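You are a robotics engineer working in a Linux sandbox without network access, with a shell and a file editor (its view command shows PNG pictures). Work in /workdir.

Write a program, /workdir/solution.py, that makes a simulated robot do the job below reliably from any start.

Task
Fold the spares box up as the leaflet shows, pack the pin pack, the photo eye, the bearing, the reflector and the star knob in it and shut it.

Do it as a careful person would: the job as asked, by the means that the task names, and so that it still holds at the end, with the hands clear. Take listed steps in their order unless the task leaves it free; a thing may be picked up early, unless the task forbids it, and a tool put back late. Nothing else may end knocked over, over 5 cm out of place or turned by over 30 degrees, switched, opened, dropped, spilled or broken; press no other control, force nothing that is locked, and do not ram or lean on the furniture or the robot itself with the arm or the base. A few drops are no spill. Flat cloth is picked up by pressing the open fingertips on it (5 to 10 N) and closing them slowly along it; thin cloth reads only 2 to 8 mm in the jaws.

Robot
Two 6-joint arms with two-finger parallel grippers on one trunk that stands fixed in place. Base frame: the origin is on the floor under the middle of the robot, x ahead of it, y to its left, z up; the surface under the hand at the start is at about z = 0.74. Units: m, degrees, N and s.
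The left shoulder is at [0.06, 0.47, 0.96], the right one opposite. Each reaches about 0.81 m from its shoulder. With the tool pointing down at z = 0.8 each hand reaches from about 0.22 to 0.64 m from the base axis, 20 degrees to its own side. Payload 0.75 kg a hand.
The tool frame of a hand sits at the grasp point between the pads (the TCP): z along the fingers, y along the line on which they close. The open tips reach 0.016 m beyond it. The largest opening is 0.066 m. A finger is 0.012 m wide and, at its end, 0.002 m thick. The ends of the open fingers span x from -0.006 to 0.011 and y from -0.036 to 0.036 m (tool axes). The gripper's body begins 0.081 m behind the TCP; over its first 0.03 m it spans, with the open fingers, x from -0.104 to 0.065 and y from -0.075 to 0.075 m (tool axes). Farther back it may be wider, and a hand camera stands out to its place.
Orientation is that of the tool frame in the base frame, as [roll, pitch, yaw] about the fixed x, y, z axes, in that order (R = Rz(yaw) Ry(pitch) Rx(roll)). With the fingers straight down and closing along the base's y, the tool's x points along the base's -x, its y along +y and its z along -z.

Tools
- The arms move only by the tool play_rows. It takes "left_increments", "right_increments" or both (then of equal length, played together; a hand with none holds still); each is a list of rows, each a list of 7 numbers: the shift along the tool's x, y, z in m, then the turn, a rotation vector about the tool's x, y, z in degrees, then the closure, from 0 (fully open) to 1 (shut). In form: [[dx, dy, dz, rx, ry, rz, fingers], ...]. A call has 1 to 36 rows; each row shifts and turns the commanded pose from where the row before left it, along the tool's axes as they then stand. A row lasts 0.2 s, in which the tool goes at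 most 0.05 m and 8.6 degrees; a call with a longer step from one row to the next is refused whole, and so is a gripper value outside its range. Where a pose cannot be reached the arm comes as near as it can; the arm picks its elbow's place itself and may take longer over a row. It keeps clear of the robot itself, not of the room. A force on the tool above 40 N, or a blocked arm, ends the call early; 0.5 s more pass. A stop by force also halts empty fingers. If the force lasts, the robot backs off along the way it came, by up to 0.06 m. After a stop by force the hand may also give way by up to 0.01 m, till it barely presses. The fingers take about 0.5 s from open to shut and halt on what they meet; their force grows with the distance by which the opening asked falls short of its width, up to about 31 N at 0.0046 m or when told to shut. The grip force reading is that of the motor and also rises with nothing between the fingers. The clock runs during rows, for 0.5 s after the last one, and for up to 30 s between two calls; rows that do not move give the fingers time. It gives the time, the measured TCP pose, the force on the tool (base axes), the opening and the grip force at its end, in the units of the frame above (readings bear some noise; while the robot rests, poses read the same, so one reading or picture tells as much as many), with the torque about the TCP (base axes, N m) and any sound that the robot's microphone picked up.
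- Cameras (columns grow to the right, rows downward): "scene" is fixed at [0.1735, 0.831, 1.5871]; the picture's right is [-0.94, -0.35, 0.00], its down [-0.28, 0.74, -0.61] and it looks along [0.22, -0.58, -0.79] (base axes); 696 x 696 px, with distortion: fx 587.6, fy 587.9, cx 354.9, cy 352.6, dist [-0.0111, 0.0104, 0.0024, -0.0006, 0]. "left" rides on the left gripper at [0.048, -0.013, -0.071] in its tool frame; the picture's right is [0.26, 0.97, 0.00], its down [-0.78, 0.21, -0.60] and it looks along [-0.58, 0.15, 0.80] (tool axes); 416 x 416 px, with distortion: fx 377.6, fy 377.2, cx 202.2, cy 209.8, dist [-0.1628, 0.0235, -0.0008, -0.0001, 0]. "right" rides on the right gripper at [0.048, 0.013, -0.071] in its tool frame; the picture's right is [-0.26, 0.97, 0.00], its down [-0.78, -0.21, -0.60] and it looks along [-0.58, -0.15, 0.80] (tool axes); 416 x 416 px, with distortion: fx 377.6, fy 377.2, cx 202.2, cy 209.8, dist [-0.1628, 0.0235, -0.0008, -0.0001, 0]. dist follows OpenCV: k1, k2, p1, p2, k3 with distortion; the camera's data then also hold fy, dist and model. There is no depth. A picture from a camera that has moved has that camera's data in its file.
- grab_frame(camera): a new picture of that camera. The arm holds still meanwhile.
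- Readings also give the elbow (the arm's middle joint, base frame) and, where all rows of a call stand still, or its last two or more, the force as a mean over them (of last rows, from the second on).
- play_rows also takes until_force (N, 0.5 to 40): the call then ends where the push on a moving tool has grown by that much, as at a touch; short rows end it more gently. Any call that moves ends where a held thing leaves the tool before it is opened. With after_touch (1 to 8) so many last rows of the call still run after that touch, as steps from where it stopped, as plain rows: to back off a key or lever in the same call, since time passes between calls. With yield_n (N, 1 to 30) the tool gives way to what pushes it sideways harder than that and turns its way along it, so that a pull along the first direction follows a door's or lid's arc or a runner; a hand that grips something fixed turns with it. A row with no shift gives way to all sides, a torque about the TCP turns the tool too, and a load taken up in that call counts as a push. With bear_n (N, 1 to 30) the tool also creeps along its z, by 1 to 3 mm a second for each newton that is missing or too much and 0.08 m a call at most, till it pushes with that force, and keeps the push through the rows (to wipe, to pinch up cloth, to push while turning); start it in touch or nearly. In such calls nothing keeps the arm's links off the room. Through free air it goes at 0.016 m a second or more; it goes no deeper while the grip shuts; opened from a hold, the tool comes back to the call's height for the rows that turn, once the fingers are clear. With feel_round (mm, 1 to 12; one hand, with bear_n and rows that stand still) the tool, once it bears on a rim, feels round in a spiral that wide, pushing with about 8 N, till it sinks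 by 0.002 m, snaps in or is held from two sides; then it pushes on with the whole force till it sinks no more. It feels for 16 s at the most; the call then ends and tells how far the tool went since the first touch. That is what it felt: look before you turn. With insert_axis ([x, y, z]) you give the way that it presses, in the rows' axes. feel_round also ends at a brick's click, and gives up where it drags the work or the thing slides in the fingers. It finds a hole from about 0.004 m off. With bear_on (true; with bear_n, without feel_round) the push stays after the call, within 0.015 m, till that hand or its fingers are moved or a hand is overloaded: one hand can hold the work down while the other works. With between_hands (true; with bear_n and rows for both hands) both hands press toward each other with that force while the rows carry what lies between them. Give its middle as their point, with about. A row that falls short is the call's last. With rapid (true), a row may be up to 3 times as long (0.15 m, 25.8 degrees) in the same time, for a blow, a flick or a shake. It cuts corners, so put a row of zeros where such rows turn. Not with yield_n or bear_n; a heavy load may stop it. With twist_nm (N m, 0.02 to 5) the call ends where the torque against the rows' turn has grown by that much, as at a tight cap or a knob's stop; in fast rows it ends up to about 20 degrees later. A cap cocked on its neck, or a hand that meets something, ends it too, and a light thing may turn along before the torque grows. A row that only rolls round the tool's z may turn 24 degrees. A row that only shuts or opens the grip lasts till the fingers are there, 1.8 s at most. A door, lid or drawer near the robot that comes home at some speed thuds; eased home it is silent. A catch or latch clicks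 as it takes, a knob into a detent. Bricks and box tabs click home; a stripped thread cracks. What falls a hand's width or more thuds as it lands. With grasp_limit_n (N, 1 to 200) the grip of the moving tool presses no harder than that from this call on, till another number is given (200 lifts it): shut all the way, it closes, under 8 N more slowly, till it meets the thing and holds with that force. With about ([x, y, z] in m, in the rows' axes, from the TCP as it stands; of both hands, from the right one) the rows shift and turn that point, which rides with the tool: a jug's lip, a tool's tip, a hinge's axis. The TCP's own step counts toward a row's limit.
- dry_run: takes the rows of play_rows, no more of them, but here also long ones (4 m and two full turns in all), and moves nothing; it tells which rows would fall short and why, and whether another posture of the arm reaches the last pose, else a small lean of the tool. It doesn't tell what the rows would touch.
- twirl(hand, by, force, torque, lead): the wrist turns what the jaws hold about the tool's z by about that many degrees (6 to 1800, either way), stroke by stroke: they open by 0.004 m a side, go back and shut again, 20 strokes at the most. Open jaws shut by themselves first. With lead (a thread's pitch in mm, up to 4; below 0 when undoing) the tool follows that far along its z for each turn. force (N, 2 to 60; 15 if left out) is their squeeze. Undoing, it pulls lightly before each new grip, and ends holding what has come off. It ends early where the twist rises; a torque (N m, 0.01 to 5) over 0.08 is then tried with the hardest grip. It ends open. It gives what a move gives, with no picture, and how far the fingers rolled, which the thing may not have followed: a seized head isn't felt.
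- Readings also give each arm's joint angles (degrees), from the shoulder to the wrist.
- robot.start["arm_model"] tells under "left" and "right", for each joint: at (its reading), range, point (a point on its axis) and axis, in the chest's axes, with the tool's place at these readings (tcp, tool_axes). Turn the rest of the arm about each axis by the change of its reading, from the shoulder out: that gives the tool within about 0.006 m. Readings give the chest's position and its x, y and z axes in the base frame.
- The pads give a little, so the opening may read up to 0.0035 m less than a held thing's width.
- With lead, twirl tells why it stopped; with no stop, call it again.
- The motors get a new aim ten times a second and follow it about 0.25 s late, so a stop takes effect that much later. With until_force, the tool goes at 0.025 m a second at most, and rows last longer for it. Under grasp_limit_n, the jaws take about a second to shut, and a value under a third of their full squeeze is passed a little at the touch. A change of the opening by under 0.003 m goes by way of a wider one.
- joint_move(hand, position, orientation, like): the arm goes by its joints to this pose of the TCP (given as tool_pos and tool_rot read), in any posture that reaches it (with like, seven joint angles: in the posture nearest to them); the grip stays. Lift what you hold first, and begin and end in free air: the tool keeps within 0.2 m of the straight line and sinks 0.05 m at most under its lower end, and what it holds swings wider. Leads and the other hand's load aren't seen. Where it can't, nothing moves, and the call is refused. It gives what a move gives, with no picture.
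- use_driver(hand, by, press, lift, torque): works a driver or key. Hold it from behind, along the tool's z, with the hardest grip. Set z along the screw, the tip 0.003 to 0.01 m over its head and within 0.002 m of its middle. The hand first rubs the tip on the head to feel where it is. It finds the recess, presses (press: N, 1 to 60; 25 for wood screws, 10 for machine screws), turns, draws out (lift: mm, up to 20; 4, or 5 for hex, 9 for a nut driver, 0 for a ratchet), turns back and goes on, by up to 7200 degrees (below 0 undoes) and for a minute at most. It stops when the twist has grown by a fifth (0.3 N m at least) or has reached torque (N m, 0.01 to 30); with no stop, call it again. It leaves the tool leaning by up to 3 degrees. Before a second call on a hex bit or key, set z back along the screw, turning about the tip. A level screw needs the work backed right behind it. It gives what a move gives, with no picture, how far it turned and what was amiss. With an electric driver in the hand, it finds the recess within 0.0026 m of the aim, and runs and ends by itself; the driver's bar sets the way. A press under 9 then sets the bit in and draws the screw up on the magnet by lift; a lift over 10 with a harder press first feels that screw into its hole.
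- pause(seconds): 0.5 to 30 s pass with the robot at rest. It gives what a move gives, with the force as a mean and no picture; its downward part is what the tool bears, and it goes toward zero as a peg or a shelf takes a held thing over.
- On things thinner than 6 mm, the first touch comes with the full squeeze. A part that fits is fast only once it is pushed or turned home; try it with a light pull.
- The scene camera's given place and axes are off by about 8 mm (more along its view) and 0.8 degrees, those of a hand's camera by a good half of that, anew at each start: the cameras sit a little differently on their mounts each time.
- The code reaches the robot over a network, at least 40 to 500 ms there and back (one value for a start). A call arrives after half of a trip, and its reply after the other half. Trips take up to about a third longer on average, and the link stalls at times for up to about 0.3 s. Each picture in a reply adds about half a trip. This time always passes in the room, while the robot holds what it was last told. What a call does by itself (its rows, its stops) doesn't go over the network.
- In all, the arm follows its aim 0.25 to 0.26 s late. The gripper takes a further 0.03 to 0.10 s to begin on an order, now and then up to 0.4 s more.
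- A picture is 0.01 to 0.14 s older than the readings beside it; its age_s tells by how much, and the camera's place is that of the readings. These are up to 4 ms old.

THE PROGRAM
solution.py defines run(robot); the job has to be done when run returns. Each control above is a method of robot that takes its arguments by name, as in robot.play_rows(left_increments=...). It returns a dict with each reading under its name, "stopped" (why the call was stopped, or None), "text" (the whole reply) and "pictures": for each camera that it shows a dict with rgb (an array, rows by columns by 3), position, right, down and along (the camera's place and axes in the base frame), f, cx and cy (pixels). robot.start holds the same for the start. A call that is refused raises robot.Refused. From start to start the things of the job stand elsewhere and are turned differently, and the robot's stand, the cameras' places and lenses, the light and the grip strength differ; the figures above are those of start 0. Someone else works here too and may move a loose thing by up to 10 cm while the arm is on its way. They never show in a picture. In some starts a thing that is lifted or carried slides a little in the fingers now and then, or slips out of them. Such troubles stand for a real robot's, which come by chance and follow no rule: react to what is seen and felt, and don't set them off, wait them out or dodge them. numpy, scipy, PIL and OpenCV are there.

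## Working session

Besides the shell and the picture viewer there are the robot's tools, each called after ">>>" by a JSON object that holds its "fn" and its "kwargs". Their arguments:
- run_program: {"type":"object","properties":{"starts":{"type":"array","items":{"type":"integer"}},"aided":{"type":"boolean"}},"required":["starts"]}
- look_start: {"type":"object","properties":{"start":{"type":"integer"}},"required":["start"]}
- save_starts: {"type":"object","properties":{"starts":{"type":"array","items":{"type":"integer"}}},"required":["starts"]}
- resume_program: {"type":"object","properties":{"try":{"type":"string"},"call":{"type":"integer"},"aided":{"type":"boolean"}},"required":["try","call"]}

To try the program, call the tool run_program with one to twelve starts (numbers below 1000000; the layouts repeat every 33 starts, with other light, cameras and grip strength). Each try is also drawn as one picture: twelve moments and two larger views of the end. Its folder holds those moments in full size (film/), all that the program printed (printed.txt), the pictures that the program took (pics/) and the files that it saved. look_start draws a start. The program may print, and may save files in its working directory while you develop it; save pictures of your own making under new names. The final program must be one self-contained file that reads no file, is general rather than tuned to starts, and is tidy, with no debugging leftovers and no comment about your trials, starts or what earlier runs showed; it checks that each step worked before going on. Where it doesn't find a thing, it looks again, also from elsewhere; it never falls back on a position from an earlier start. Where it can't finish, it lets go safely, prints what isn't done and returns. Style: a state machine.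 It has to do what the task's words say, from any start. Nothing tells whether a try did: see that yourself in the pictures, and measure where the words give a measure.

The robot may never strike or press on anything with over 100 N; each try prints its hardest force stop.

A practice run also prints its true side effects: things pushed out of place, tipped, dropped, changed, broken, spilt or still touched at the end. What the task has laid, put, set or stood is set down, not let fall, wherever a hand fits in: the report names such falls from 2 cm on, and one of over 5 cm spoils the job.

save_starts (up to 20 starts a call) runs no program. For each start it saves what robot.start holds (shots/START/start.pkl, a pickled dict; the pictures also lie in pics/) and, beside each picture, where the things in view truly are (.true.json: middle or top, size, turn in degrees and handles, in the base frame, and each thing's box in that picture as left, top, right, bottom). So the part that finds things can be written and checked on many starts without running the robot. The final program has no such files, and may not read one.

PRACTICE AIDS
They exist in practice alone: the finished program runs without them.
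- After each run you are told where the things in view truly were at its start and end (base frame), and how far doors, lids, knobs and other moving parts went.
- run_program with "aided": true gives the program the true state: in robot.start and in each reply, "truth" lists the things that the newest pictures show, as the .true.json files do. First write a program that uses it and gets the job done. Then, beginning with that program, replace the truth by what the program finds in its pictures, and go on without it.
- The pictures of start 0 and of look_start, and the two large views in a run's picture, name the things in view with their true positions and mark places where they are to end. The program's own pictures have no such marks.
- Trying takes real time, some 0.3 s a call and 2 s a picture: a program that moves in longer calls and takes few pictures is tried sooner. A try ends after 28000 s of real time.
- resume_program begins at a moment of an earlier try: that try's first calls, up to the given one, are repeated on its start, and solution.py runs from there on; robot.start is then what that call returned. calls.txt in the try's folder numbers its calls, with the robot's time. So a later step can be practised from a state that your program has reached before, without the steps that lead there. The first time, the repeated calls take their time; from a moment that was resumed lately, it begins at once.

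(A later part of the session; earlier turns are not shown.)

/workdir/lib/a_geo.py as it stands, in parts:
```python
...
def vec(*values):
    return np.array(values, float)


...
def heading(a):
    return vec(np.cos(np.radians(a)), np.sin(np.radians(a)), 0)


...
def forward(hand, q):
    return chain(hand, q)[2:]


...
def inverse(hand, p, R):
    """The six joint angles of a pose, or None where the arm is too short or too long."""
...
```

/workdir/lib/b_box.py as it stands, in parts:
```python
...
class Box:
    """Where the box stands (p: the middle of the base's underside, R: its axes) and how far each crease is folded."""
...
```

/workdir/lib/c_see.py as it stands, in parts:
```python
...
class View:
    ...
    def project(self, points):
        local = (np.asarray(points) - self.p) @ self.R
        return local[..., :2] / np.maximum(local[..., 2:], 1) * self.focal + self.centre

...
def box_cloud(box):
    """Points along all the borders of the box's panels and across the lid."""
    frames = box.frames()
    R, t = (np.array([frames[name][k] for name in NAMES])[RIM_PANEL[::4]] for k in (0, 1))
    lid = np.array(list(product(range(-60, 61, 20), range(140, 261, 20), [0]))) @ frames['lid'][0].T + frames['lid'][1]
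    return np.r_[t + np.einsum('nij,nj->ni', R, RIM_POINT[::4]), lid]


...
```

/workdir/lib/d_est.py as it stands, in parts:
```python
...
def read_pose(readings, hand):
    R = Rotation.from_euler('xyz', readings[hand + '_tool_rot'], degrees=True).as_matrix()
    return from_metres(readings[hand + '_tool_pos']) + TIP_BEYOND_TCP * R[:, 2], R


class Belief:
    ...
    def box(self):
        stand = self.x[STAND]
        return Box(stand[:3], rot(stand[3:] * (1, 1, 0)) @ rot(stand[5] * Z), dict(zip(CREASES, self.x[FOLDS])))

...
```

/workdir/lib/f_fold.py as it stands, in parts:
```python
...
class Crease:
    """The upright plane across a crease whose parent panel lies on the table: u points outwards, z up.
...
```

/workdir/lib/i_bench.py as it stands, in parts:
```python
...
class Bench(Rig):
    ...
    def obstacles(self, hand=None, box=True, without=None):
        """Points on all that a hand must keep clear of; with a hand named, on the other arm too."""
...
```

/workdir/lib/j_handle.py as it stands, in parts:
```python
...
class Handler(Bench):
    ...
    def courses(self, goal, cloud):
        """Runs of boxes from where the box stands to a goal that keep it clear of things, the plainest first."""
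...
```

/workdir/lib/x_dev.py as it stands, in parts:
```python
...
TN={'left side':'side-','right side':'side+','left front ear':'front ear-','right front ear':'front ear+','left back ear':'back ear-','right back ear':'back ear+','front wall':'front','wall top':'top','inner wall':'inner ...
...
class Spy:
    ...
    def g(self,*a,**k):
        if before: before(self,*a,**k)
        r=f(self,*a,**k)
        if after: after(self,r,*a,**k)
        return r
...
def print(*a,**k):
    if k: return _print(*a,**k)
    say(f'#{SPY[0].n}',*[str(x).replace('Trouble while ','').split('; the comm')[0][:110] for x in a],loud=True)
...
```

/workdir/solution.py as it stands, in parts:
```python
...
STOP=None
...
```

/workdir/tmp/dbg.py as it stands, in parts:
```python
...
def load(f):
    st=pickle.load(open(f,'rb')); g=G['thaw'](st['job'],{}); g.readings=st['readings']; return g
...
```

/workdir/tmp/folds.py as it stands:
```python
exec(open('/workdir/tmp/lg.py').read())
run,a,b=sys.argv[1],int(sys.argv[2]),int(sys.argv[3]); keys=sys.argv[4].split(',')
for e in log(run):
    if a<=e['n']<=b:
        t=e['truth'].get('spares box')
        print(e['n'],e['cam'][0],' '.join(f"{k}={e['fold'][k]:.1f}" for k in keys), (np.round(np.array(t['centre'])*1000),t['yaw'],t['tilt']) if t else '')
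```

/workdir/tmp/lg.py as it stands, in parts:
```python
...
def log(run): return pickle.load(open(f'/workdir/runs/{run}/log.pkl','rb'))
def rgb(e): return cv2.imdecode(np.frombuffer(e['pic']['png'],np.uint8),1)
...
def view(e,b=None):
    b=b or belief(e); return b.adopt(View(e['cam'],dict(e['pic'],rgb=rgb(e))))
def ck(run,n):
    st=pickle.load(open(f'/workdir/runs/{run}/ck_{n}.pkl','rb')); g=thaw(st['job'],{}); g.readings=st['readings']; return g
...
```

```bash
cd /workdir; for r in 051 052 ; do echo "== $r"; cut -c1-250 runs/${r}_start31/printed.txt | sed 's/back ear+=-[0-9.]* //; s/wing[+-]=[0-9.]* //g; s/flap=99.9 //' | head -40; done; cat dev/e25.py dev/e26.py dev/e27.py; python tmp/folds.py 062_start0 252 360 "front,top,inner,side-,front ear-,side+,front ear+" | cut -c1-110; ls runs/062_start0 runs/062_start0/film
```

```text
== 051
side- 79 flat 150 o26/24 f7 F29 -> 84 [363, 13]
CHECK sides at call 530
#536 front ear+ half pitch 10: [363, 14, 741] y-1 t0 front ear+=75.3 side+=88.4 inner=13.0 back ear-=-13.5 | r p[ 56.1 -84.8  24.3] o2.0 f28 F[4 3 0]
#538 front ear+ full: [363, 14, 741] y-1 t0 front ear+=152.4 side+=80.5 back ear-=-13.5 inner=13.0 | r p[ 76.4 -46.9  25.3] o5.6 f28 F[4 0 6]
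#540 released: [364, 14, 741] y0 t0 front ear+=82.9 back ear-=-13.5 side+=86.5 inner=13.0
#546 front ear- half pitch 10: [364, 14, 742] y-1 t0 front ear-=72.5 inner=13.0 back ear-=-13.5 side-=87.4 front ear+=82.9 | r p[-51.5 -86.   22.8] o2.0 f28 F[-3 -5  1]
#548 front ear- full: [364, 14, 741] y-1 t0 front ear-=157.5 side-=82.6 back ear-=-13.5 inner=13.0 | r p[-74.9 -39.5  21.9] o4.0 f28 F[ 7 17 -6]
#550 released: [364, 14, 741] y0 t0 front ear-=85.7 back ear-=-13.5 side-=84.5 inner=13.0
CHECK ears at call 557
#562 88: [364, 15, 741] y0 t0 inner=28.2 top=8.3 front=71.0 front ear+=86.6 front ear-=86.5 side+=84.4 side-=84.2 back ear-=-13.4 | r p[  2.2 -88.3  76.2] o0.0 f21 F[-5 -9  2]
CHECK risen at call 563
#565 a: [364, 15, 741] y0 t0 inner=21.1 top=4.9 front=89.6 front ear-=89.5 front ear+=89.5 side+=84.2 side-=83.9 back ear-=-13.4 | r p[ -2.3 -75.2  63. ] o0.0 f21 F[-5 -9  2]
#567 b: [364, 15, 741] y0 t0 top=20.8 inner=38.4 front=91.5 front ear-=102.1 front ear+=102.5 side+=83.8 side-=83.6 back ear-=-13.4 | r p[ -2.6 -72.2  55.9] o22.4 f1 F[ 0 -3 10]
#569 c: [364, 15, 741] y0 t0 top=59.3 inner=45.8 front=82.1 front ear-=88.3 front ear+=88.3 side+=84.1 side-=84.1 back ear-=-13.4 | r p[ -2.7 -75.2  44.6] o23.2 f2 F[-2 -2 13]
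#571 c2: [364, 15, 741] y0 t0 top=85.6 front=86.1 inner=47.1 front ear-=89.3 front ear+=89.3 side+=89.4 side-=89.4 back ear-=-13.4 | r p[ -2.8 -76.2  34.3] o28.4 f4 F[-2  0 10]
#573 d: [364, 15, 741] y0 t0 top=87.9 inner=52.7 front=87.2 front ear-=89.4 front ear+=89.4 side+=89.5 side-=89.4 back ear-=-13.4 | r p[ -8.  -70.8  21.2] o40.8 f2 F[-6 -6  4]
#575 e: [364, 15, 741] y0 t0 inner=54.8 front=88.2 top=94.6 front ear-=89.5 front ear+=89.5 side+=89.6 side-=89.6 back ear-=-13.4 | r p[ -6.  -66.7  14.4] o28.4 f1 F[0 3 5]
#577 f: [364, 15, 741] y0 t0 inner=82.1 front=88.5 top=83.0 front ear-=89.5 front ear+=89.5 side+=89.4 side-=89.1 back ear-=-13.4 | r p[ -5.6 -71.7  14.5] o17.2 f21 F[ 5 13 -4]
#579 pressed 10: [364, 15, 741] y0 t0 inner=83.0 front=88.5 top=82.4 front ear-=89.5 front ear+=89.5 side+=89.4 side-=89.1 back ear-=-13.4 | r p[ -5.6 -71.7  14.4] o16.8 f20 F[-2  0 13]
#581 pressed 20: [364, 15, 741] y0 t0 inner=83.9 front=88.5 top=81.9 front ear-=89.5 front ear+=89.5 side+=89.4 side-=89.1 back ear-=-13.4 | r p[ -5.6 -71.8  14.3] o16.8 f19 F[ 1  4 23]
#583 released: [364, 15, 741] y0 t0 inner=46.9 top=50.5 front=49.7 front ear-=85.7 front ear+=84.1 side+=86.4 side-=84.5 back ear-=-13.4
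#588 front: [364, 14, 742] y0 t0 top=50.5 inner=46.9 front=49.6 front ear-=85.7 front ear+=84.1 side-=84.5 side+=86.4
CHECK front at call 589
== 052
#565 c: [364, 15, 741] y0 t0 top=65.6 inner=38.7 front=84.0 front ear-=88.7 front ear+=88.7 side+=84.8 side-=84.8 back ear-=-13.4 | r p[ -2.2 -75.9  43.6] o26.0 f2 F[-1 -3 12]
#567 c2: [364, 15, 741] y0 t0 top=85.9 inner=38.8 front=85.7 front ear-=89.3 front ear+=89.3 side+=89.2 side-=89.2 back ear-=-13.4 | r p[ -2.2 -75.3  37.4] o26.0 f2 F[-3 -2 10]
#569 d: [364, 15, 741] y0 t0 top=96.8 inner=39.7 front=87.9 front ear-=89.6 front ear+=89.5 side+=90.0 side-=89.9 back ear-=-13.4 | r p[ -3.2 -68.6  22. ] o40.4 f1 F[-5 -8  6]
#571 e: [364, 15, 741] y0 t0 inner=50.1 front=88.3 top=97.5 front ear-=89.5 front ear+=89.5 side+=90.0 side-=90.0 back ear-=-13.4 | r p[ -1.9 -64.7  10.8] o31.6 f2 F[1 1 7]
CHECK low at call 572
#574 f: [364, 15, 741] y0 t0 inner=92.2 front=88.8 top=76.6 front ear-=89.6 front ear+=89.5 side+=88.6 side-=88.3 back ear-=-13.4 | r p[ -2.8 -71.6   7.5] o16.8 f22 F[2 4 0]
#576 pull 6: [364, 15, 741] y0 t0 inner=108.7 front=89.9 top=71.5 front ear-=89.6 front ear+=89.6 side+=88.3 side-=88.3 back ear-=-13.4 | r p[ -2.6 -75.1   7.8] o8.4 f16 F[ 1  2 -3]
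#578 pull 12: [364, 15, 742] y0 t0 inner=108.7 front=89.9 top=71.5 front ear-=89.6 front ear+=89.6 side+=88.3 side-=88.3 back ear-=-13.4 | r p[ -2.5 -75.1   7.9] o8.4 f16 F[-3 -4 -9]
#580 pull 18: [364, 15, 742] y0 t0 inner=108.7 front=89.9 top=71.5 front ear-=89.6 front ear+=89.6 side+=88.3 side-=88.3 back ear-=-13.4 | r p[ -2.1 -75.3   8.4] o8.4 f16 F[ -4  -7 -12]
#582 pull 0: [365, 15, 741] y0 t0 inner=108.6 front=89.9 top=71.6 front ear-=89.6 front ear+=89.6 side+=88.4 side-=88.4 back ear-=-13.4 | r p[ -1.3 -74.9   7.8] o8.4 f16 F[4 9 0]
#584 pull -10: [365, 15, 741] y0 t0 inner=107.7 front=89.9 top=72.5 front ear-=89.6 front ear+=89.6 side+=88.4 side-=88.4 back ear-=-13.4 | r p[ -1.2 -74.9   7.6] o8.4 f17 F[-3 -3 14]
  MSG#585 heard: click, click
#586 pull -20: [365, 15, 741] y0 t0 front=89.6 inner=100.1 top=80.4 front ear-=89.6 front ear+=89.6 side+=88.7 side-=88.7 back ear-=-13.4 | r p[ -1.1 -74.9   6.9] o8.4 f17 F[-1 -1 21]
#588 released: [365, 15, 741] y0 t0 top=80.0 inner=99.0 front=89.4 front ear-=89.6 front ear+=89.6 side+=88.7 side-=88.7 back ear-=-13.4
#593 front: [365, 15, 741] y0 t0 top=80.0 front=89.4 front ear-=89.6 inner=99.0 front ear+=89.6 side-=88.7 side+=88.7
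CHECK front at call 594
def main(g):
    flatten(g,'right','side-',40,P=26,last=162); check(g,'sides')
    ear(g,'right',-1,1); ear(g,'right',-1,-1); rest(g,'right'); let_go(g,'left'); look(g,'left')
    press_at(g,'left',0,25,tool(0,35,-90),25); check(g,'ears'); rise(g); check(g,'risen'); over(g)
    rest(g,'right'); let_go(g,'left'); rest(g,'left'); tell(g,'front'); check(g,'front')
def main(g):
    h='right'; a=g.arm[h]; b=g.belief.box
    def W(y,z,lean,outer,py=0,pz=0):
        gap=max(0,(y-outer)/cos(lean)); return to(b.at(0,y-gap/2*cos(lean),z-gap/2*sin(lean)),b.R@tool(0,lean,90),gap,b.R@vec(0,py,pz))
    for tag,ws in (('c',[W(-90,60,20,-90),W(-78,58,20,-78,5),W(-67,55,20,-88,6,-7),W(-64,48,15,-88,2,-12)]),('c2',[W(-61,42,10,-88,0,-11)]),('d',[W(-54,34,5,-88,0,-7),W(-47,25,0,-87,0,-5)]),
                   ('e',[W(-47,14,0,-85,0,-2),W(-50,7,0,-83)])):
        g.move(right=ws,stride=4,turn=4); tell(g,tag,h,[h])
    check(g,'low')
    g.move(right=[W(-57,6,0,-82),W(-62,6,0,-81),to(gap=0),to(),to()],stride=4); tell(g,'f',h,[h])
    for P in (6,12,18,0,-10,-20):
        g.move(right=[to(b.at(0,-74,6),push=P*Z),to(),to()]); tell(g,f'pull {P}',h,[h])
    g.move(right=[to(push=0),to(gap=40),to(),to(),to(a.p+70*Z)],free=True); tell(g,'released',h)
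    rest(g,'right'); let_go(g,'left'); rest(g,'left'); tell(g,'front'); check(g,'front')
def main(g):
    look(g,'scene'); press_at(g,'right',0,-75,tool(0,30,90),20,48.5); tell(g,'held','right',['right']); check(g,'held')
    ear(g,'left',1,1,rho=32); ear(g,'left',1,-1,rho=32); check(g,'ears')
    lift_lid(g); h='left'; a=g.arm[h]; b=g.belief.box; th=g.robot.fold['back']
    w=lid_pose(b,th-8,0,165,45); g.travel(h,w[0]+vec(0,25,40),w[1],0); g.move(left=[w,lid_pose(b,th-8,0,135,45)],stride=12,free=True); tell(g,'under',h,[h])
    g.move(left=[lid_pose(b,t,0,135,45,np.interp(t,[20,75],[18,0])) for t in np.linspace(th+5,92,10)],stride=15); tell(g,'up',h,[h]); check(g,'up')
    g.move(left=[lid_pose(b,90,t,130,45) for t in (5,10,15,20)],stride=15); tell(g,'20',h,[h])
    r=g.arm['right']; g.move(right=[to(push=0),to(r.p+15*Z),to(b.at(0,-170,70))],free=True); tell(g,'right off',h,[h])
    for ts in ((30,40,50),(60,70),(76,82),(86,90),(94,)):
        g.move(left=[lid_pose(b,90,t,125,np.interp(t,[20,70],[45,10])) for t in ts],stride=10); tell(g,f'lid {ts[-1]}',h,[h]); tell(g,'','right')
    g.move(left=[to(push=-15*Z),to(),to()]); tell(g,'pressed',h,[h]); check(g,'pressed')
    g.move(left=[to(push=0),to(a.p+60*Z)],stride=5,free=True); tell(g,'released',h); rest(g,'left'); tell(g,'end')
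252 r front=-0.0 top=0.3 inner=14.8 side-=76.3 front ear-=100.0 side+=83.1 front ear+=100.9 (array([396.,  17.
265 s front=51.5 top=15.2 inner=33.1 side-=82.7 front ear-=100.0 side+=83.1 front ear+=100.9 (array([396.,  18
267 l front=51.5 top=15.2 inner=33.1 side-=82.7 front ear-=100.0 side+=83.6 front ear+=100.9 (array([396.,  18
268 s front=51.5 top=15.2 inner=33.1 side-=82.7 front ear-=100.0 side+=83.6 front ear+=100.9 (array([396.,  18
272 r front=51.4 top=15.2 inner=33.1 side-=82.7 front ear-=100.0 side+=83.6 front ear+=100.9 (array([396.,  18
287 r front=51.8 top=13.7 inner=73.2 side-=85.5 front ear-=89.0 side+=89.0 front ear+=89.3 (array([395.,  18.,
288 s front=51.8 top=13.7 inner=73.2 side-=85.5 front ear-=89.0 side+=89.0 front ear+=89.3 (array([395.,  18.,
290 r front=51.8 top=13.7 inner=73.2 side-=85.5 front ear-=89.0 side+=89.0 front ear+=89.3 (array([395.,  18.,
303 s front=43.4 top=17.2 inner=73.4 side-=85.5 front ear-=93.5 side+=89.0 front ear+=93.4 (array([396.,  18.,
305 l front=43.4 top=17.2 inner=73.4 side-=85.5 front ear-=93.5 side+=89.0 front ear+=93.4 (array([396.,  18.,
306 s front=43.4 top=17.2 inner=73.4 side-=85.5 front ear-=93.5 side+=89.0 front ear+=93.4 (array([396.,  18.,
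310 r front=43.4 top=17.2 inner=73.3 side-=85.5 front ear-=93.5 side+=89.0 front ear+=93.4 (array([396.,  19.,
311 s front=43.4 top=17.2 inner=73.3 side-=85.5 front ear-=93.5 side+=89.0 front ear+=93.4 (array([396.,  19.,
324 r front=43.4 top=12.7 inner=61.7 side-=85.5 front ear-=93.5 side+=88.9 front ear+=93.4 (array([396.,  19.,
325 s front=43.4 top=12.7 inner=61.7 side-=85.5 front ear-=93.5 side+=88.9 front ear+=93.4 (array([396.,  19.,
327 r front=21.7 top=12.7 inner=61.8 side-=85.5 front ear-=93.5 side+=88.9 front ear+=93.4 (array([396.,  19.,
340 r front=21.7 top=12.1 inner=58.5 side-=85.4 front ear-=93.5 side+=88.9 front ear+=93.3 (array([395.,  19.,
341 s front=21.7 top=12.1 inner=58.5 side-=85.4 front ear-=93.5 side+=88.9 front ear+=93.3 (array([395.,  19.,
343 r front=21.7 top=12.1 inner=58.5 side-=85.4 front ear-=93.5 side+=88.9 front ear+=93.3 (array([395.,  19.,
356 r front=21.7 top=12.1 inner=58.5 side-=85.4 front ear-=93.5 side+=88.8 front ear+=93.3 (array([395.,  19.,
357 s front=21.7 top=12.1 inner=58.5 side-=85.4 front ear-=93.5 side+=88.8 front ear+=93.3 (array([395.,  19.,
runs/062_start0:
calls.pkl
calls.txt
ck_0.pkl
ck_10.pkl
ck_106.pkl
ck_120.pkl
ck_130.pkl
ck_140.pkl
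ck_151.pkl
ck_163.pkl
ck_174.pkl
ck_186.pkl
ck_19.pkl
ck_198.pkl
ck_209.pkl
ck_228.pkl
ck_242.pkl
ck_250.pkl
ck_258.pkl
ck_265.pkl
ck_288.pkl
ck_296.pkl
ck_3.pkl
ck_303.pkl
ck_325.pkl
ck_341.pkl
ck_37.pkl
ck_52.pkl
ck_62.pkl
ck_69.pkl
ck_73.pkl
ck_84.pkl
ck_88.pkl
film
film.png
log.pkl
log.txt
pics
printed.txt
solution.py

runs/062_start0/film:
00_0s.png
01_61s.png
02_96s.png
03_152s.png
04_220s.png
05_304s.png
06_422s.png
07_524s.png
08_595s.png
09_683s.png
10_734s.png
11_837s.png
```

```bash
cd /workdir; cat > tmp/sides.py <<'E'
exec(open('/workdir/tmp/lg.py').read())
for run in sys.argv[1:]:
    L=log(run); C=pickle.load(open(f'/workdir/runs/{run}/calls.pkl','rb')); print(run)
    ev=[(c['n'],'call',c) for c in C]+[(e['n'],'pic',e) for e in L]; ev.sort(key=lambda t:t[0]); last={}; who=[]
    for n,k,e in ev:
        if k=='call':
            w=[x for x in e['who'] if x in('flatten','stroke','carry','sweep','roll','drag')]
            if w and w[0] not in who: who.append(w[0])
            if 'sweep' in who: break
        else:
            ch=[]
            for nm,t in e['truth'].items():
                key=TN.get(nm[11:])
                if key and ('side' in key or 'ear' in key or key in('inner','top')):
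                    if abs(t['now']-last.get(key,0))>2.5: ch.append(f"{key} {last.get(key,0):.0f}>{t['now']:.0f}"); last[key]=t['now']
            if ch or who: print('  ',n,e['cam'][0],'+'.join(who),', '.join(ch)); who=[]
E
python tmp/sides.py 062_start{0,9,23,27,28,7,21} | awk '{printf "%s%s", ($0 ~ /^06/ ? "\n" : " |"), $0}' | tr -s ' '
```

```text
062_start0 | 36 l stroke | 51 l stroke side+ 0>12 | 61 l stroke side+ 12>37 | 73 s stroke side+ 37>73 | 88 s flatten back ear+ 0>-20, side+ 73>89 | 105 l stroke | 119 l stroke side- 0>10 | 129 l stroke side- 10>32 | 139 l stroke side- 32>61 | 142 l front ear+ 0>-20 | 150 l flatten side- 61>85, back ear- 0>-7, front ear- 0>-7 | 201 l carry | 208 l carry side- 85>82, front ear- -7>-42 | 212 r front ear+ -20>3 | 227 r stroke inner 0>15, side+ 89>75
062_start9 | 34 l stroke side- 0>4 | 45 l stroke side- 4>10 | 55 l stroke side- 10>33 | 64 l stroke side- 33>73 | 75 l flatten side- 73>90, back ear- 0>-24, front ear- 0>-24 | 91 l stroke side+ 0>10 | 101 l stroke side+ 10>31 | 111 l stroke side+ 31>59 | 120 l stroke side+ 59>74 | 129 l flatten | 140 l flatten side+ 74>88, back ear+ 0>-14, front ear+ 0>-14 | 178 l carry | 183 l carry side- 90>86 | 201 r stroke inner 0>13
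062_start23 | 22 l drag | 39 l stroke side- 0>11 | 49 l stroke side- 11>36 | 58 l stroke side- 36>72 | 69 l flatten side- 72>92, back ear- 0>-33, front ear- 0>-33 | 72 l carry | 77 l carry | 96 l stroke side+ 0>10 | 106 l stroke side+ 10>26 | 116 l stroke side+ 26>38 | 126 l stroke side+ 38>71 | 137 l flatten side+ 71>88, back ear+ 0>-11, front ear+ 0>-11 | 153 l carry | 158 l carry side- 92>88 | 178 r stroke inner 0>7 | 188 r stroke inner 7>28
062_start27 | 32 l stroke side- 0>11 | 42 l stroke side- 11>35 | 54 s stroke side- 35>74 | 64 l flatten side- 74>79, back ear- 0>-10, front ear- 0>-10 | 76 l flatten side- 79>93, back ear- -10>-35, front ear- -10>-35 | 95 l stroke | 113 l stroke side+ 0>9 | 124 l stroke side+ 9>30 | 134 l stroke side+ 30>55 | 143 l stroke side+ 55>73 | 154 l flatten side+ 73>88, back ear+ 0>-16, front ear+ 0>-16 | 203 l carry | 208 l carry | 227 r stroke inner 0>13
062_start28 | 36 l stroke side+ 0>3 | 52 l stroke side+ 3>11 | 62 l stroke side+ 11>32 | 71 l stroke side+ 32>72 | 83 l flatten side+ 72>81 | 95 l flatten | 113 l flatten side+ 81>87, front ear+ 0>-8, back ear+ 0>-8 | 140 l carry | 145 l carry side+ 87>84 | 164 l stroke side- 0>5 | 174 l stroke side- 5>32 | 183 l stroke side- 32>73 | 194 l flatten side- 73>90, back ear- 0>-26, front ear- 0>-26 | 221 l carry | 226 l carry | 247 r stroke inner 0>3, top 0>9
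062_start7 | 45 l stroke | 60 l stroke side- 0>3 | 72 l stroke side- 3>11 | 82 l stroke side- 11>35 | 91 l stroke side- 35>69 | 103 l flatten side- 69>85, back ear- 0>-6, front ear- 0>-6 | 121 l stroke side+ 0>7 | 131 l stroke side+ 7>29 | 141 l stroke side+ 29>56 | 150 l stroke side+ 56>72 | 161 l flatten side+ 72>88, back ear+ 0>-12, front ear+ 0>-12 | 210 l carry | 215 l carry | 232 r stroke inner 0>12
062_start21 | 36 l stroke | 52 l stroke side- 0>6 | 62 l stroke side- 6>32 | 74 s stroke side- 32>73 | 86 l flatten side- 73>92, back ear- 0>-33, front ear- 0>-33 | 104 l stroke side+ 0>10 | 115 l stroke side+ 10>28 | 125 l stroke side+ 28>55 | 134 l stroke side+ 55>74 | 145 l flatten side+ 74>88, back ear+ 0>-13, front ear+ 0>-13 | 196 l carry | 201 l carry | 220 r stroke inner 0>11
```

```bash
cd /workdir; cat > tmp/fresh.py <<'E'
exec(open('/workdir/tmp/lg.py').read())
import re
for run in sys.argv[1:]:
    L=log(run); C=pickle.load(open(f'/workdir/runs/{run}/calls.pkl','rb'))
    works=[(int(m[1]),m[2],float(m[3]),m[4],m[5]) for m in re.finditer(r' #(\d+) work (\S+) (-?\d+) along(\S+) pitch(\S+)',open(f'/workdir/runs/{run}/log.txt').read())]
    for (n,name,f,al,pi),nxt in zip(works,works[1:]+[(9999,)]):
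        if f>=5: continue
        cs=[]
        for c in C:
            if n<c['n']<nxt[0]:
                cs.append(c)
                if 'unpin' in c['who'] and c['kw'].get('left_increments',c['kw'].get('right_increments')).__len__()>4: break
        h='left' if 'left_increments' in cs[-1]['kw'] else 'right'
        after=[e for e in L if e['n']>cs[-1]['n']][:2]; res=after[-1]['fold'][name]+(after[-1]['fold']['top'] if name=='inner' else 0)
        b=Box(*cs[-1]['box']); cr=Crease(b,h,name,float(al),float(pi)); u=heading(cr.heading); v=heading(cr.heading+90)
        def st(c):
            p,R=forward(h,inverse(h,*read_pose(c['r'],h))+c['off'][h]); return np.degrees(np.arcsin(R[:,2]@u)),np.array(c['r'][h+'_wrist_torque'])@v,c['r'][h+'_opening']*1000,c['r'][h+'_finger_force'],np.array(c['r'][h+'_contact_force']),p
        pin=[c for c in cs if c['who'][1]=='work'][-1]; gr=[c for c in cs if c['who'][1]=='ground_outer_finger']; sk=[c for c in cs if c['who'][1]=='stroke']
        e0=[e for e in L if e['n']<pin['n']][-1]; tb=[e['truth']['spares box'] for e in L if e['n']<pin['n'] and 'spares box' in e['truth']][-1]
        print(run[-7:],n,name,f'{f:.0f}->{res:.0f}',f"F{st(pin)[4][2]:.0f}",' '.join(f'{st(c)[0]:.1f}/{st(c)[1]:.2f}' for c in [pin]+gr),'|',' '.join(f"r{st(c)[0]:.0f} t{st(c)[1]:.2f} o{st(c)[2]:.1f} s{st(c)[3]:.0f}{' STOP' if c['r']['stopped'] else ''};" for c in sk[:2]))
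E
python tmp/fresh.py 062_start{0,9,23,27,28,7,21} 061_start{28,21,9}
```

```text
_start0 19 side+ 0->2 F19 -1.8/0.84 -2.1/0.67 -2.6/-1.19 -2.7/-1.09 -2.6/-0.47 -2.1/0.76 | r-2 t0.67 o59.5 s14; r17 t0.55 o54.8 s0;
_start0 37 side+ 2->12 F24 -2.1/0.68 -2.3/-1.02 -2.3/-1.21 -2.3/-0.57 -2.1/0.91 | r-2 t0.84 o62.5 s15; r17 t0.73 o60.2 s15;
_start0 88 side- 0->0 F21 -1.9/0.82 -2.3/0.58 -3.0/-0.81 -2.9/-0.51 -2.9/-0.60 -2.6/0.97 | r-2 t0.57 o61.7 s14; r16 t0.76 o51.0 s0;
_start0 106 side- -1->10 F22 -1.9/0.84 -2.0/0.52 -2.8/0.08 -2.8/0.45 | r-3 t0.89 o62.0 s15; r16 t0.27 o55.5 s10;
_start0 209 inner 0->16 F17 -2.0/0.54 -2.4/0.48 -2.8/-0.80 -2.8/-0.29 -2.8/-0.22 -2.4/0.72 | r-2 t0.58 o61.5 s14; r30 t0.50 o51.7 s5;
_start9 18 side- 0->4 F16 -1.8/0.39 -2.4/0.23 -2.6/-0.71 -2.6/-0.54 -2.3/0.57 | r-2 t0.53 o59.1 s16; r16 t0.31 o51.3 s0;
_start9 35 side- 4->10 F15 -1.9/0.62 | r-2 t0.49 o60.7 s14; r17 t0.58 o53.1 s8;
_start9 76 side+ 0->10 F21 -2.2/0.67 -2.5/-0.46 -2.5/-0.36 -2.3/0.71 | r-2 t0.88 o62.3 s15; r17 t0.85 o60.0 s14;
_start9 184 inner -0->14 F20 -1.9/0.67 -2.1/0.54 -2.6/-0.90 -2.6/-0.74 -2.4/0.60 | r-3 t0.65 o61.4 s15; r30 t0.46 o52.0 s6;
start23 23 side- 0->11 F24 -2.1/0.72 -2.4/-0.73 -2.4/-0.82 -2.4/-0.20 -2.0/0.90 | r-2 t0.84 o64.0 s14; r17 t0.85 o61.7 s12;
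start23 78 side+ 0->10 F20 -1.5/0.67 -1.7/0.25 -2.2/0.25 -3.1/-0.86 -2.9/-0.71 -2.7/-0.23 -2.5/0.55 | r-2 t0.38 o59.9 s15; r16 t0.60 o58.1 s14;
start23 159 inner 0->8 F21 -1.8/0.77 -2.2/0.56 -2.6/-0.59 -2.6/-0.35 -2.6/0.28 -2.5/0.34 -2.0/0.77 | r-2 t0.73 o64.8 s14; r31 t0.26 o46.4 s0;
start27 19 side- 0->11 F18 -1.9/-0.53 -1.7/0.71 | r-2 t0.84 o63.5 s16; r17 t0.81 o61.4 s14;
start27 77 side+ 0->0 F19 -1.9/0.46 -2.5/0.50 -3.0/0.52 -3.5/-0.87 -3.6/-0.88 -3.4/-0.61 -2.9/0.76 | r-3 t0.79 o62.6 s14; r15 t0.63 o51.2 s0;
start27 96 side+ -1->9 F20 -1.4/0.73 -1.8/0.46 -2.6/0.49 -3.2/0.43 -3.9/-0.87 -3.9/-0.63 -3.9/-0.72 -3.1/0.83 | r-3 t0.57 o60.5 s15; r16 t0.61 o55.8 s12;
start27 209 inner 0->14 F19 -1.8/0.68 -2.0/0.52 -2.6/-0.96 -2.5/-0.55 -2.5/-0.41 -2.3/0.48 | r-2 t0.49 o61.4 s16; r30 t0.44 o53.0 s4;
start28 18 side+ 0->3 F18 -1.7/0.42 -2.3/0.24 -2.6/-0.75 -2.5/-0.57 -2.4/0.24 -2.3/0.38 -2.0/0.76 | r-2 t0.73 o60.5 s16; r17 t0.41 o50.5 s0;
start28 37 side+ 3->11 F19 -1.6/0.59 -2.0/0.44 -2.5/-0.30 -2.5/-0.37 -2.5/0.05 -2.3/0.93 | r-2 t0.91 o58.6 s15; r17 t0.80 o56.7 s14;
start28 146 side- 0->5 F20 -2.1/0.62 -2.2/0.64 -2.7/-0.79 -2.7/-0.83 -2.6/-0.40 -2.5/0.08 -2.3/0.74 | r-2 t0.83 o63.2 s15; r17 t0.47 o50.8 s0;
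start28 227 inner 0->12 F18 -1.8/0.64 -2.0/0.50 -2.5/0.25 -2.8/-0.96 -3.1/-0.69 -2.9/-0.52 -2.6/0.02 -2.2/0.74 | r-2 t0.72 o60.5 s16; r30 t0.52 o53.0 s5;
_start7 29 side- 0->0 F18 -2.2/0.62 -2.3/-0.60 -2.4/-0.76 -2.3/0.02 -2.0/0.81 | r-2 t0.69 o62.1 s16; r17 t0.49 o50.8 s0;
_start7 46 side- 0->3 F17 -1.8/0.73 -2.1/-0.02 -2.1/-0.39 -2.1/-0.14 -1.9/0.81 | r-2 t0.68 o60.7 s16; r18 t0.62 o55.6 s0;
_start7 61 side- 3->11 F15 -2.0/0.40 -2.0/0.68 | r-2 t0.50 o59.8 s14; r17 t0.71 o54.4 s7;
_start7 104 side+ 0->7 F18 -2.2/0.54 -2.4/0.39 -3.0/-0.78 -3.1/-0.76 -2.9/-0.10 -2.4/0.72 | r-2 t0.65 o64.1 s17; r16 t0.40 o53.3 s0;
_start7 216 inner 0->13 F20 -2.1/0.84 -2.5/-0.56 -2.5/0.34 -2.3/0.77 | r-2 t0.78 o62.3 s14; r31 t0.48 o52.7 s6;
start21 19 side- 0->0 F14 -1.8/0.36 -1.9/0.41 -2.5/-0.86 -2.4/-0.31 -2.4/-0.33 -1.9/0.61 | r-2 t0.70 o61.1 s14; r17 t0.30 o51.4 s0;
start21 37 side- 0->6 F19 -1.7/0.60 -2.1/0.28 -2.6/-1.07 -2.6/-1.05 -2.2/-0.29 -2.1/0.75 | r-2 t0.75 o61.7 s16; r16 t0.37 o51.2 s0;
start21 87 side+ 0->10 F20 -2.0/0.86 -2.4/0.56 -3.4/-0.62 -2.9/-0.66 -2.7/0.14 -2.5/0.96 | r-2 t0.95 o62.9 s14; r17 t0.19 o55.5 s11;
start21 202 inner 0->13 F21 -1.9/0.50 -2.5/0.54 -2.8/-0.85 -2.7/-0.02 -2.7/0.10 -2.2/0.76 | r-2 t0.71 o61.1 s16; r31 t0.51 o52.4 s4;Traceback (most recent call last):
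  File "/workdir/tmp/fresh.py", line 4, in <module>
    L=log(run); C=pickle.load(open(f'/workdir/runs/{run}/calls.pkl','rb'))
                              ~~~~^^^^^^^^^^^^^^^^^^^^^^^^^^^^^^^^^^^^^^^
FileNotFoundError: [Errno 2] No such file or directory: '/workdir/runs/061_start28/calls.pkl'
```

```bash
cd /workdir; cat > tmp/t_course.py <<'E'
exec(open('/workdir/tmp/lg.py').read())
import re
for run in sys.argv[1:]:
    for m in re.finditer(r' #(\d+) carry from (.*)',open(f'/workdir/runs/{run}/log.txt').read()):
        n=int(m[1]); g=ck(run,n); goal=vec(*map(float,m[2].split('to [')[1].strip(']').split()),0)
        lack,boxes=g.courses(Box(goal,np.eye(3),g.box.fold),g.obstacles(box=False))[0]
        pts=np.concatenate([box_cloud(b) for b in boxes]); hi=pts[pts[:,2]>8]
        print(run,n,m[2],'lack',round(lack),'min x',pts[:,0].min().round(),'high',hi[hi[:,0].argmin()],'near',round(g.table.near),'leaflet',g.table.leaflet[:,0].min().round() if len(g.table.leaflet) else None)
E
python tmp/t_course.py 062_start{0,9,23,27,28,7,21}; cat lib/g_find.py | sed -n 1,100p; grep -n "def box_cloud" -A14 lib/*.py
```

```text
062_start0 198 [427.9 418.4] -176 to [388.  15.] lack 0 min x 123.0 high [148.4 366.4  30.5] near 208 leaflet 634.0
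062_start9 175 [395.8 277.5] 32 to [396.   10.2] lack 0 min x 175.0 high [240.1 303.3  24.5] near 262 leaflet 626.0
062_start9 251 [436.   43.1] 9 to [392.   12.6] lack 0 min x 273.0 high [282.5 137.   24.7] near 258 leaflet 622.0
062_start9 291 [394.8  18.7] 1 to [450.  -22.2] lack 0 min x 291.0 high [302.2 128.2  24.1] near 316 leaflet 622.0
062_start9 316 [486.6  12. ] 10 to [392.   12.6] lack 0 min x 273.0 high [282.9 137.5  24. ] near 258 leaflet 622.0
062_start9 344 [393.7  14. ] 0 to [450.  -22.2] lack 0 min x 293.0 high [303.2 126.5  24.1] near 316 leaflet 620.0
062_start9 372 [456.2 -16.2] 2 to [392.   12.6] lack 0 min x 273.0 high [283.  137.5  24.1] near 258 leaflet 620.0
062_start9 396 [427.2  44. ] 7 to [392.   12.6] lack 0 min x 273.0 high [283.1 137.4  24.2] near 258 leaflet 620.0
062_start23 70 [413.3 126.6] -31 to [414. 140.] lack 0 min x 256.0 high [255.9  56.4  18.5] near 264 leaflet 640.0
062_start23 150 [389.1 148. ] -2 to [398.   9.] lack 0 min x 270.0 high [270.4  -4.8  28.1] near 264 leaflet 640.0
062_start23 214 [437.8  46.9] 11 to [398.   9.] lack 0 min x 275.0 high [282.2 129.3  25.7] near 264 leaflet 640.0
062_start23 238 [432.6  39.7] 7 to [398.   9.] lack 0 min x 279.0 high [281.9 129.2  25.4] near 264 leaflet 640.0
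062_start23 262 [434.4  38.8] 7 to [398.   9.] lack 0 min x 279.0 high [282.  129.3  25.5] near 264 leaflet 640.0
062_start23 286 [435.4  38.7] 7 to [398.   9.] lack 0 min x 279.0 high [282.  129.3  25.5] near 264 leaflet 640.0
062_start23 310 [435.5  40.4] 7 to [398.   9.] lack 0 min x 279.0 high [282.  129.3  25.5] near 264 leaflet 640.0
062_start23 334 [435.9  36.2] 7 to [398.   9.] lack 0 min x 279.0 high [282.2 129.4  25.4] near 264 leaflet 640.0
062_start23 358 [432.9  33.1] 6 to [398.   9.] lack 0 min x 279.0 high [282.1 129.4  25.4] near 264 leaflet 640.0
062_start23 382 [437.9  41.3] 8 to [398.   9.] lack 0 min x 279.0 high [282.3 129.4  25.4] near 264 leaflet 640.0
062_start23 406 [434.   39.3] 7 to [398.   9.] lack 0 min x 279.0 high [282.3 129.4  25.5] near 264 leaflet 640.0
062_start27 200 [410.  381.3] -29 to [388.  15.] lack 0 min x 246.0 high [246.1 291.9  17.9] near 216 leaflet 688.0
062_start27 253 [421.5  37.5] 6 to [388.  15.] lack 0 min x 269.0 high [270.5 133.7  15.4] near 216 leaflet 688.0
062_start27 277 [421.4  33.5] 6 to [388.  15.] lack 0 min x 269.0 high [270.7 133.9  15.2] near 216 leaflet 688.0
062_start27 309 [423.3  42.5] 7 to [388.  15.] lack 0 min x 269.0 high [270.8 133.9  15.4] near 216 leaflet 688.0
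062_start27 333 [418.7  39. ] 6 to [388.  15.] lack 0 min x 269.0 high [270.5 133.8  15.2] near 216 leaflet 688.0
062_start27 357 [416.5  32.4] 6 to [388.  15.] lack 0 min x 269.0 high [270.6 133.9  15.1] near 216 leaflet 688.0
062_start27 381 [427.7  38.6] 7 to [388.  15.] lack 0 min x 269.0 high [270.7 133.9  15.2] near 216 leaflet 688.0
062_start27 405 [422.6  42.3] 5 to [388.  15.] lack 0 min x 269.0 high [270.8 133.9  15.2] near 216 leaflet 688.0
062_start27 429 [422.   38.9] 6 to [388.  15.] lack 0 min x 269.0 high [270.7 134.   15.1] near 216 leaflet 688.0
062_start28 137 [273.1 169.4] 7 to [388. 140.] lack 0 min x 154.0 high [375.8 247.7  12.5] near 208 leaflet 628.0
062_start28 218 [394.9 142.8] 0 to [452.  -23.4] lack 0 min x 285.0 high [292.5 -15.7  28.5] near 318 leaflet 626.0
062_start28 280 [466.  -14.5] 3 to [388.  15.] lack 0 min x 269.0 high [279.6 139.6  25.3] near 208 leaflet 626.0
062_start28 305 [422.2  43.7] 6 to [388.  15.] lack 0 min x 269.0 high [279.8 139.7  25.2] near 208 leaflet 626.0
062_start28 329 [422.8  38.5] 7 to [388.  15.] lack 0 min x 269.0 high [279.8 139.6  25.3] near 208 leaflet 626.0
062_start28 357 [395.4  18.7] 1 to [452.  -23.4] lack 0 min x 294.0 high [304.9 128.5  25. ] near 318 leaflet 626.0
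062_start28 385 [458.  -20.4] 3 to [388.  15.] lack 0 min x 269.0 high [279.6 139.6  25.2] near 208 leaflet 626.0
062_start28 409 [425.6  43.9] 6 to [388.  15.] lack 0 min x 269.0 high [279.7 139.6  25.2] near 208 leaflet 626.0
062_start28 433 [422.6  42.7] 6 to [388.  15.] lack 0 min x 269.0 high [279.6 139.6  25.2] near 208 leaflet 626.0
062_start7 207 [445.2 309.5] 19 to [394.   11.4] lack 0 min x 254.0 high [ 298.8 -117.5   37. ] near 260 leaflet 758.0
062_start21 193 [413.  326.6] 1 to [392.   12.6] lack 0 min x 273.0 high [ 275.6 -115.4   29.1] near 258 leaflet 660.0
062_start21 246 [424.4  46.3] 8 to [392.   12.6] lack 0 min x 273.0 high [276.8 133.2  25.8] near 258 leaflet 660.0


# ---------------------------------------------------------------- finding things on the table

class Raster:
    """A level grid of points: rows run along x and columns along y."""

    def __init__(self, low, high, step, z=0.0):
        self.low, self.step, self.z = np.array(low[:2], float), step, z
        x, y = np.meshgrid(*[np.arange(low[k], high[k] + step / 2, step) for k in (0, 1)], indexing='ij')
        self.points = np.stack([x, y, np.full_like(x, z)], -1)

    def of(self, view, image):
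        """An image as it falls on the grid; 0 outside the picture."""
        uv = view.project(self.points)
        values = sample(image, uv)
        values[~view.inside(uv, 1)] = 0
        return values

    def shadow(self, view, solids):
        """The cells that convex solids cover as the camera sees them."""
        mask = np.zeros(self.points.shape[:2], np.uint8)
        for solid in solids:
            cells = (view.at_height(view.project(solid), self.z)[:, :2] - self.low) / self.step
            cv2.fillConvexPoly(mask, cv2.convexHull(np.round(cells[:, ::-1] * 8).astype(np.int32)), 1, cv2.LINE_8, 3)
        return mask.astype(np.float32)


def around(p, radius, step, z=0.0):
    radius = step * np.ceil(radius / step)
    return Raster(p - radius, p + radius, step, z)


def peak_of(scores, raster):
    """The highest score, and its place to a fraction of a cell."""
    i, j = np.unravel_index(scores.argmax(), scores.shape)
    p = raster.points[i, j].copy()
    if 0 < i < scores.shape[0] - 1 and 0 < j < scores.shape[1] - 1:
        for axis, (a, b, c) in enumerate((scores[i - 1:i + 2, j], scores[i, j - 1:j + 2])):
            p[axis] += raster.step * (a - c) / min(2 * (a - 2 * b + c), -1e-9)
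    return float(scores[i, j]), p * (1, 1, 0)


def search_box(view, box, yaws):
    """Where the box, folded as it is, covers most card and least else in a picture: the best boxes first."""
    area = Raster((-150, -600), (1000, 1000), 5)
    tan, seen = area.of(view, view.tan), area.of(view, 1 - view.hidden)
    middle = (np.abs(area.points[..., 0] - 430) < 200) & (np.abs(area.points[..., 1] - 200) < 450) & (seen > 0.5)
    if middle.sum() < 100:
        return []
    limit = np.percentile(tan[middle], [8, 95]).mean()
    card = (np.clip((tan - limit) / 0.03, -1, 1) * seen - 0.05 * (1 - seen)).astype(np.float32)
    found = []
    for yaw in yaws:
        frames = Box(box.p, rot(yaw * Z), box.fold).frames()
        sheets = [np.c_[outline, np.zeros(len(outline))] @ frames[name][0].T + frames[name][1] for name, outline in SHEETS]
        shape = around(box.p, 340, 5).shadow(view, sheets)
        found.append((*peak_of(cv2.filter2D(card, -1, shape, borderType=cv2.BORDER_CONSTANT), area), yaw))
    peaks = [f for k, f in enumerate(found) if f[0] >= max(found[k - 1][0], found[(k + 1) % len(found)][0])]
    return [Box(p, rot(yaw * Z), box.fold) for _, p, yaw in sorted(peaks, key=lambda f: -f[0])]


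class Table:
    """The table's near edge and right end, and the leaflet that stands on it, from a scene picture."""

    def __init__(self, view):
        area = Raster((130, -520), (900, 800), 2)
        colour = np.log(cv2.GaussianBlur(area.of(view, view.soft), (0, 0), 1.2) + 20)
        seen = cv2.erode(area.of(view, 1 + 0 * view.hidden), disc(6)) > 0.5
        x, y = area.points[:, 0, 0], area.points[0, :, 1]
        span = (y > -200) & (y < 550)
        self.near = self.edge(colour[:, span], seen[:, span], x, 320, 295)
        span = (x > self.near + 20) & (x < 650)
        self.right = self.edge(colour[span].swapaxes(0, 1), seen[span].T, y, -170, -210)
        light = colour.min(2)
        middle = np.ix_((x > 330) & (x < 520), (y > -200) & (y < 550))
        smooth = cv2.connectedComponents((cv2.morphologyEx(light, cv2.MORPH_GRADIENT, disc(2)) < 0.06).astype(np.uint8))[1]
        bare = np.isin(smooth, 1 + np.flatnonzero(np.bincount(smooth[middle].ravel())[1:] > 1000))
        white = (light > np.median(light[middle]) + 0.2) & ~bare & (x[:, None] > 470) & (y > self.right)
        _, labels, stats, _ = cv2.connectedComponentsWithStats(cv2.morphologyEx(white.astype(np.uint8), cv2.MORPH_OPEN, disc(3)))
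        sheet = np.isin(labels, 1 + np.flatnonzero(stats[1:, cv2.CC_STAT_AREA] > 1200))
        sheet = cv2.morphologyEx(sheet.astype(np.uint8), cv2.MORPH_CLOSE, disc(30)) > 0
        self.front = np.array([(x[sheet[:, j].argmax()], y[j], 0) for j in range(0, len(y), 8) if sheet[:, j].any()]).reshape(-1, 3)
        self.leaflet = np.concatenate([self.front + vec(0.3 * z, 0, z) for z in range(0, 330, 25)]
                                      + [self.front + vec(back, 0, 20) for back in range(25, 200, 25)])

    @staticmethod
    def edge(colour, seen, along, start, otherwise):
        """Going down the first axis from a start, the first line that runs right across."""
        change = np.ma.masked_array(colour[4:] - colour[:-4], np.repeat(~seen[2:-2, :, None], 3, 2))
        strength = np.linalg.norm(np.ma.median(change, axis=1).filled(0), axis=1) * (seen[2:-2].mean(1) > 0.2)
        lines = [at for k, at in enumerate(along[2:-2]) if at < start and strength[k] > 0.06
                 and strength[k] >= strength[max(0, k - 3):k + 4].max()]
        if lines:
            return max(lines)
        return min(otherwise, along[seen.mean(1) > 0.3].min() + 20)

    def margin(self, points):
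        """How far points lie inside the table's edges."""
        return np.minimum(points[..., 0] - self.near, points[..., 1] - self.right)
lib/c_see.py:170:def box_cloud(box):
lib/c_see.py-171-    """Points along all the borders of the box's panels and across the lid."""
lib/c_see.py-172-    frames = box.frames()
lib/c_see.py-173-    R, t = (np.array([frames[name][k] for name in NAMES])[RIM_PANEL[::4]] for k in (0, 1))
lib/c_see.py-174-    lid = np.array(list(product(range(-60, 61, 20), range(140, 261, 20), [0]))) @ frames['lid'][0].T + frames['lid'][1]
lib/c_see.py-175-    return np.r_[t + np.einsum('nij,nj->ni', R, RIM_POINT[::4]), lid]
lib/c_see.py-176-
lib/c_see.py-177-
lib/c_see.py-178-def hull_of(points):
lib/c_see.py-179-    return cv2.convexHull(points[:, :2].astype(np.float32))[:, 0].astype(float)
lib/c_see.py-180-
lib/c_see.py-181-
lib/c_see.py-182-def outside(hull, points):
lib/c_see.py-183-    """How far points lie outside an anticlockwise convex outline, seen from above."""
lib/c_see.py-184-    corners, _, _, out = sides_of(hull)
```

View /workdir/runs/062_start0/film.png

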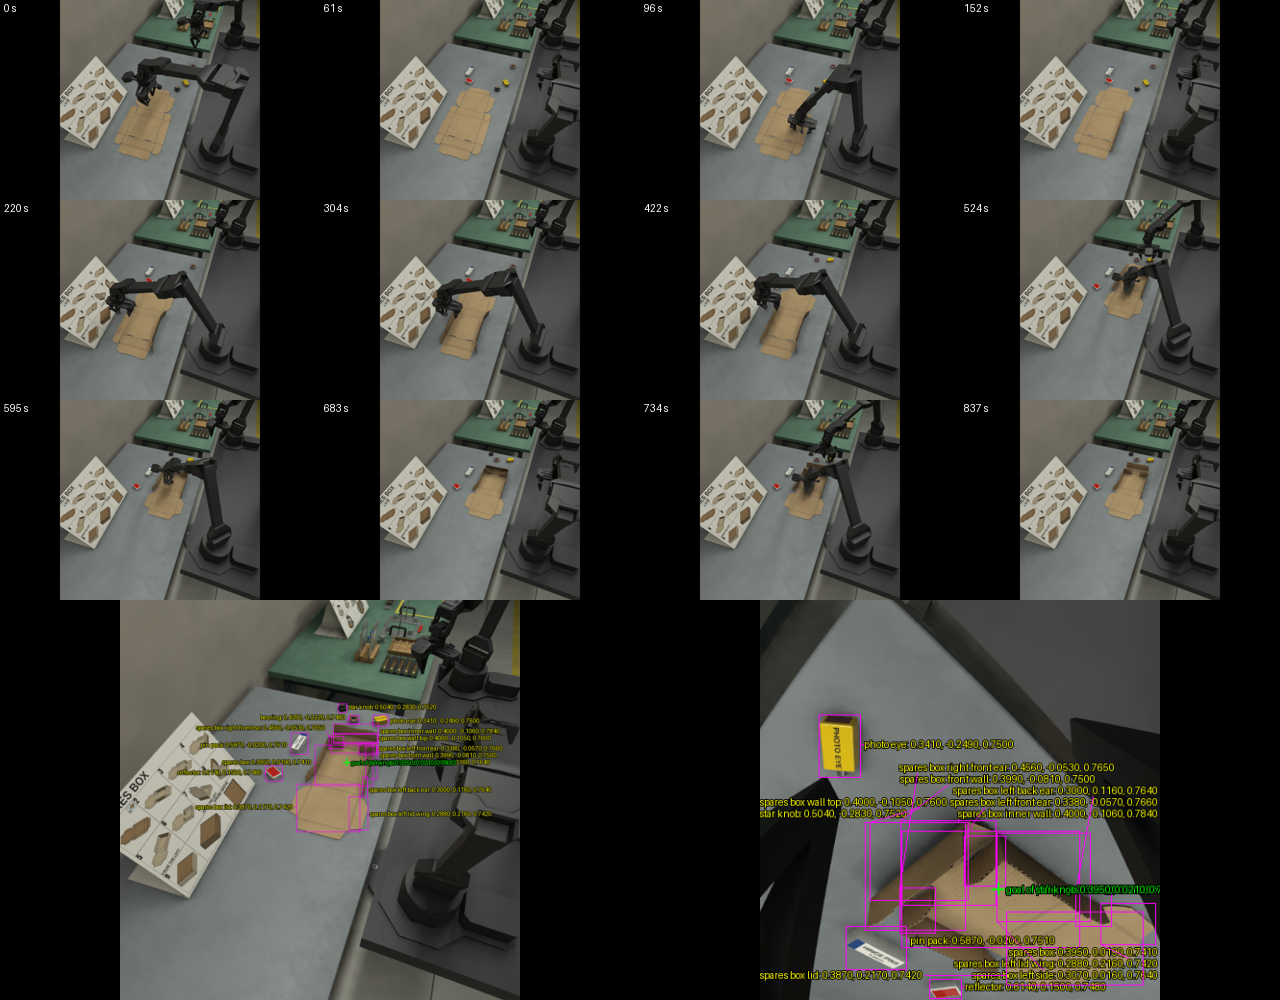

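```bash
cd /workdir; cat > tmp/t_base.py <<'E'
exec(open('/workdir/tmp/lg.py').read())
e=[e for e in log('062_start0') if e['n']==265][0]; v=view(e); im=cv2.resize(rgb(e),None,fx=1.5,fy=1.5,interpolation=cv2.INTER_CUBIC)
for r,z,c in((100,0,(255,0,0)),(100,45,(255,255,0)),(130,0,(0,255,0))):
    for s in(1,-1):
        p=np.array([vec(60,470*s,z)+r*heading(a) for a in range(0,361,10)]); cv2.polylines(im,[(v.project(p)*1.5).astype(np.int32)],False,c,1)
p=np.array([vec(177,y,0) for y in range(-500,700,50)]); cv2.polylines(im,[(v.project(p)*1.5).astype(np.int32)],False,(0,255,255),1)
cv2.imwrite('/workdir/tmp/m.png',im[:,400:,::-1])
E
python tmp/t_base.py; for s in 0 9 23 27 28 7 21; do grep -B2 -A1 -E "MSG|^#[0-9]+ [a-z]+ing" runs/062_start$s/log.txt | grep -v "look" | grep -E "^#[0-9]+ [a-z]+ing" | grep -v "front ears: stopped" | cut -c1-130 | sed "s/^/$s /"; done
```

```text
0 #69 folding up the sides: stopped in row 6 (left hand): the force on the tool passed its limit at 40 N (the readin
0 #84 folding up the sides: stopped in row 2 (left hand): the force on the tool passed its limit at 40 N (the readin
0 #258 rolling the front wall in: stopped in row 3 (right hand): the force on the tool passed its limit at 40 N (the 
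0 #296 rolling the front wall in: stopped in row 3 (right hand): the force on the tool passed its limit at 40 N (the 
9 #229 folding in the front ears: the photo eye is not where it was
9 #236 folding in the front ears: the right hand cannot reach [580. -78.  12.]
9 #273 folding in the front ears: the box is not as it was
9 #337 folding in the front ears: the box is not as it was
9 #365 folding in the front ears: the box is not as it was
27 #50 folding up the sides: stopped in row 6 (left hand): the force on the tool passed its limit at 40 N (the readin
28 #96 folding up the sides: the box is not as it was
28 #201 folding in the front ears: the photo eye is not rightly in the fingers
28 #262 folding in the front ears: the box is not as it was
28 #350 folding in the front ears: the box is not as it was
28 #378 folding in the front ears: the box is not as it was
7 #262 folding in the front ears: the star knob is not where it was
7 #270 folding in the front ears: the star knob is not where it was
7 #278 folding in the front ears: the star knob is not where it was
7 #295 folding in the front ears: a part is not to be found
7 #301 folding in the front ears: the star knob is not where it was
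7 #309 folding in the front ears: the star knob is not where it was
7 #317 folding in the front ears: the star knob is not where it was
7 #325 folding in the front ears: the star knob is not where it was
7 #342 folding in the front ears: a part is not to be found
21 #70 folding up the sides: stopped in row 6 (left hand): the force on the tool passed its limit at 40 N (the readin
21 #270 folding in the front ears: there is no way to move the reflector
21 #271 folding in the front ears: there is no way to move the reflector
21 #272 folding in the front ears: there is no way to move the reflector
21 #273 folding in the front ears: there is no way to move the reflector
21 #274 folding in the front ears: there is no way to move the reflector
21 #275 folding in the front ears: there is no way to move the reflector
21 #276 folding in the front ears: there is no way to move the reflector
21 #277 folding in the front ears: there is no way to move the reflector
21 #278 folding in the front ears: there is no way to move the reflector
21 #279 folding in the front ears: there is no way to move the reflector
21 #280 folding in the front ears: there is no way to move the reflector
21 #281 folding in the front ears: there is no way to move the reflector
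21 #282 folding in the front ears: there is no way to move the reflector
```

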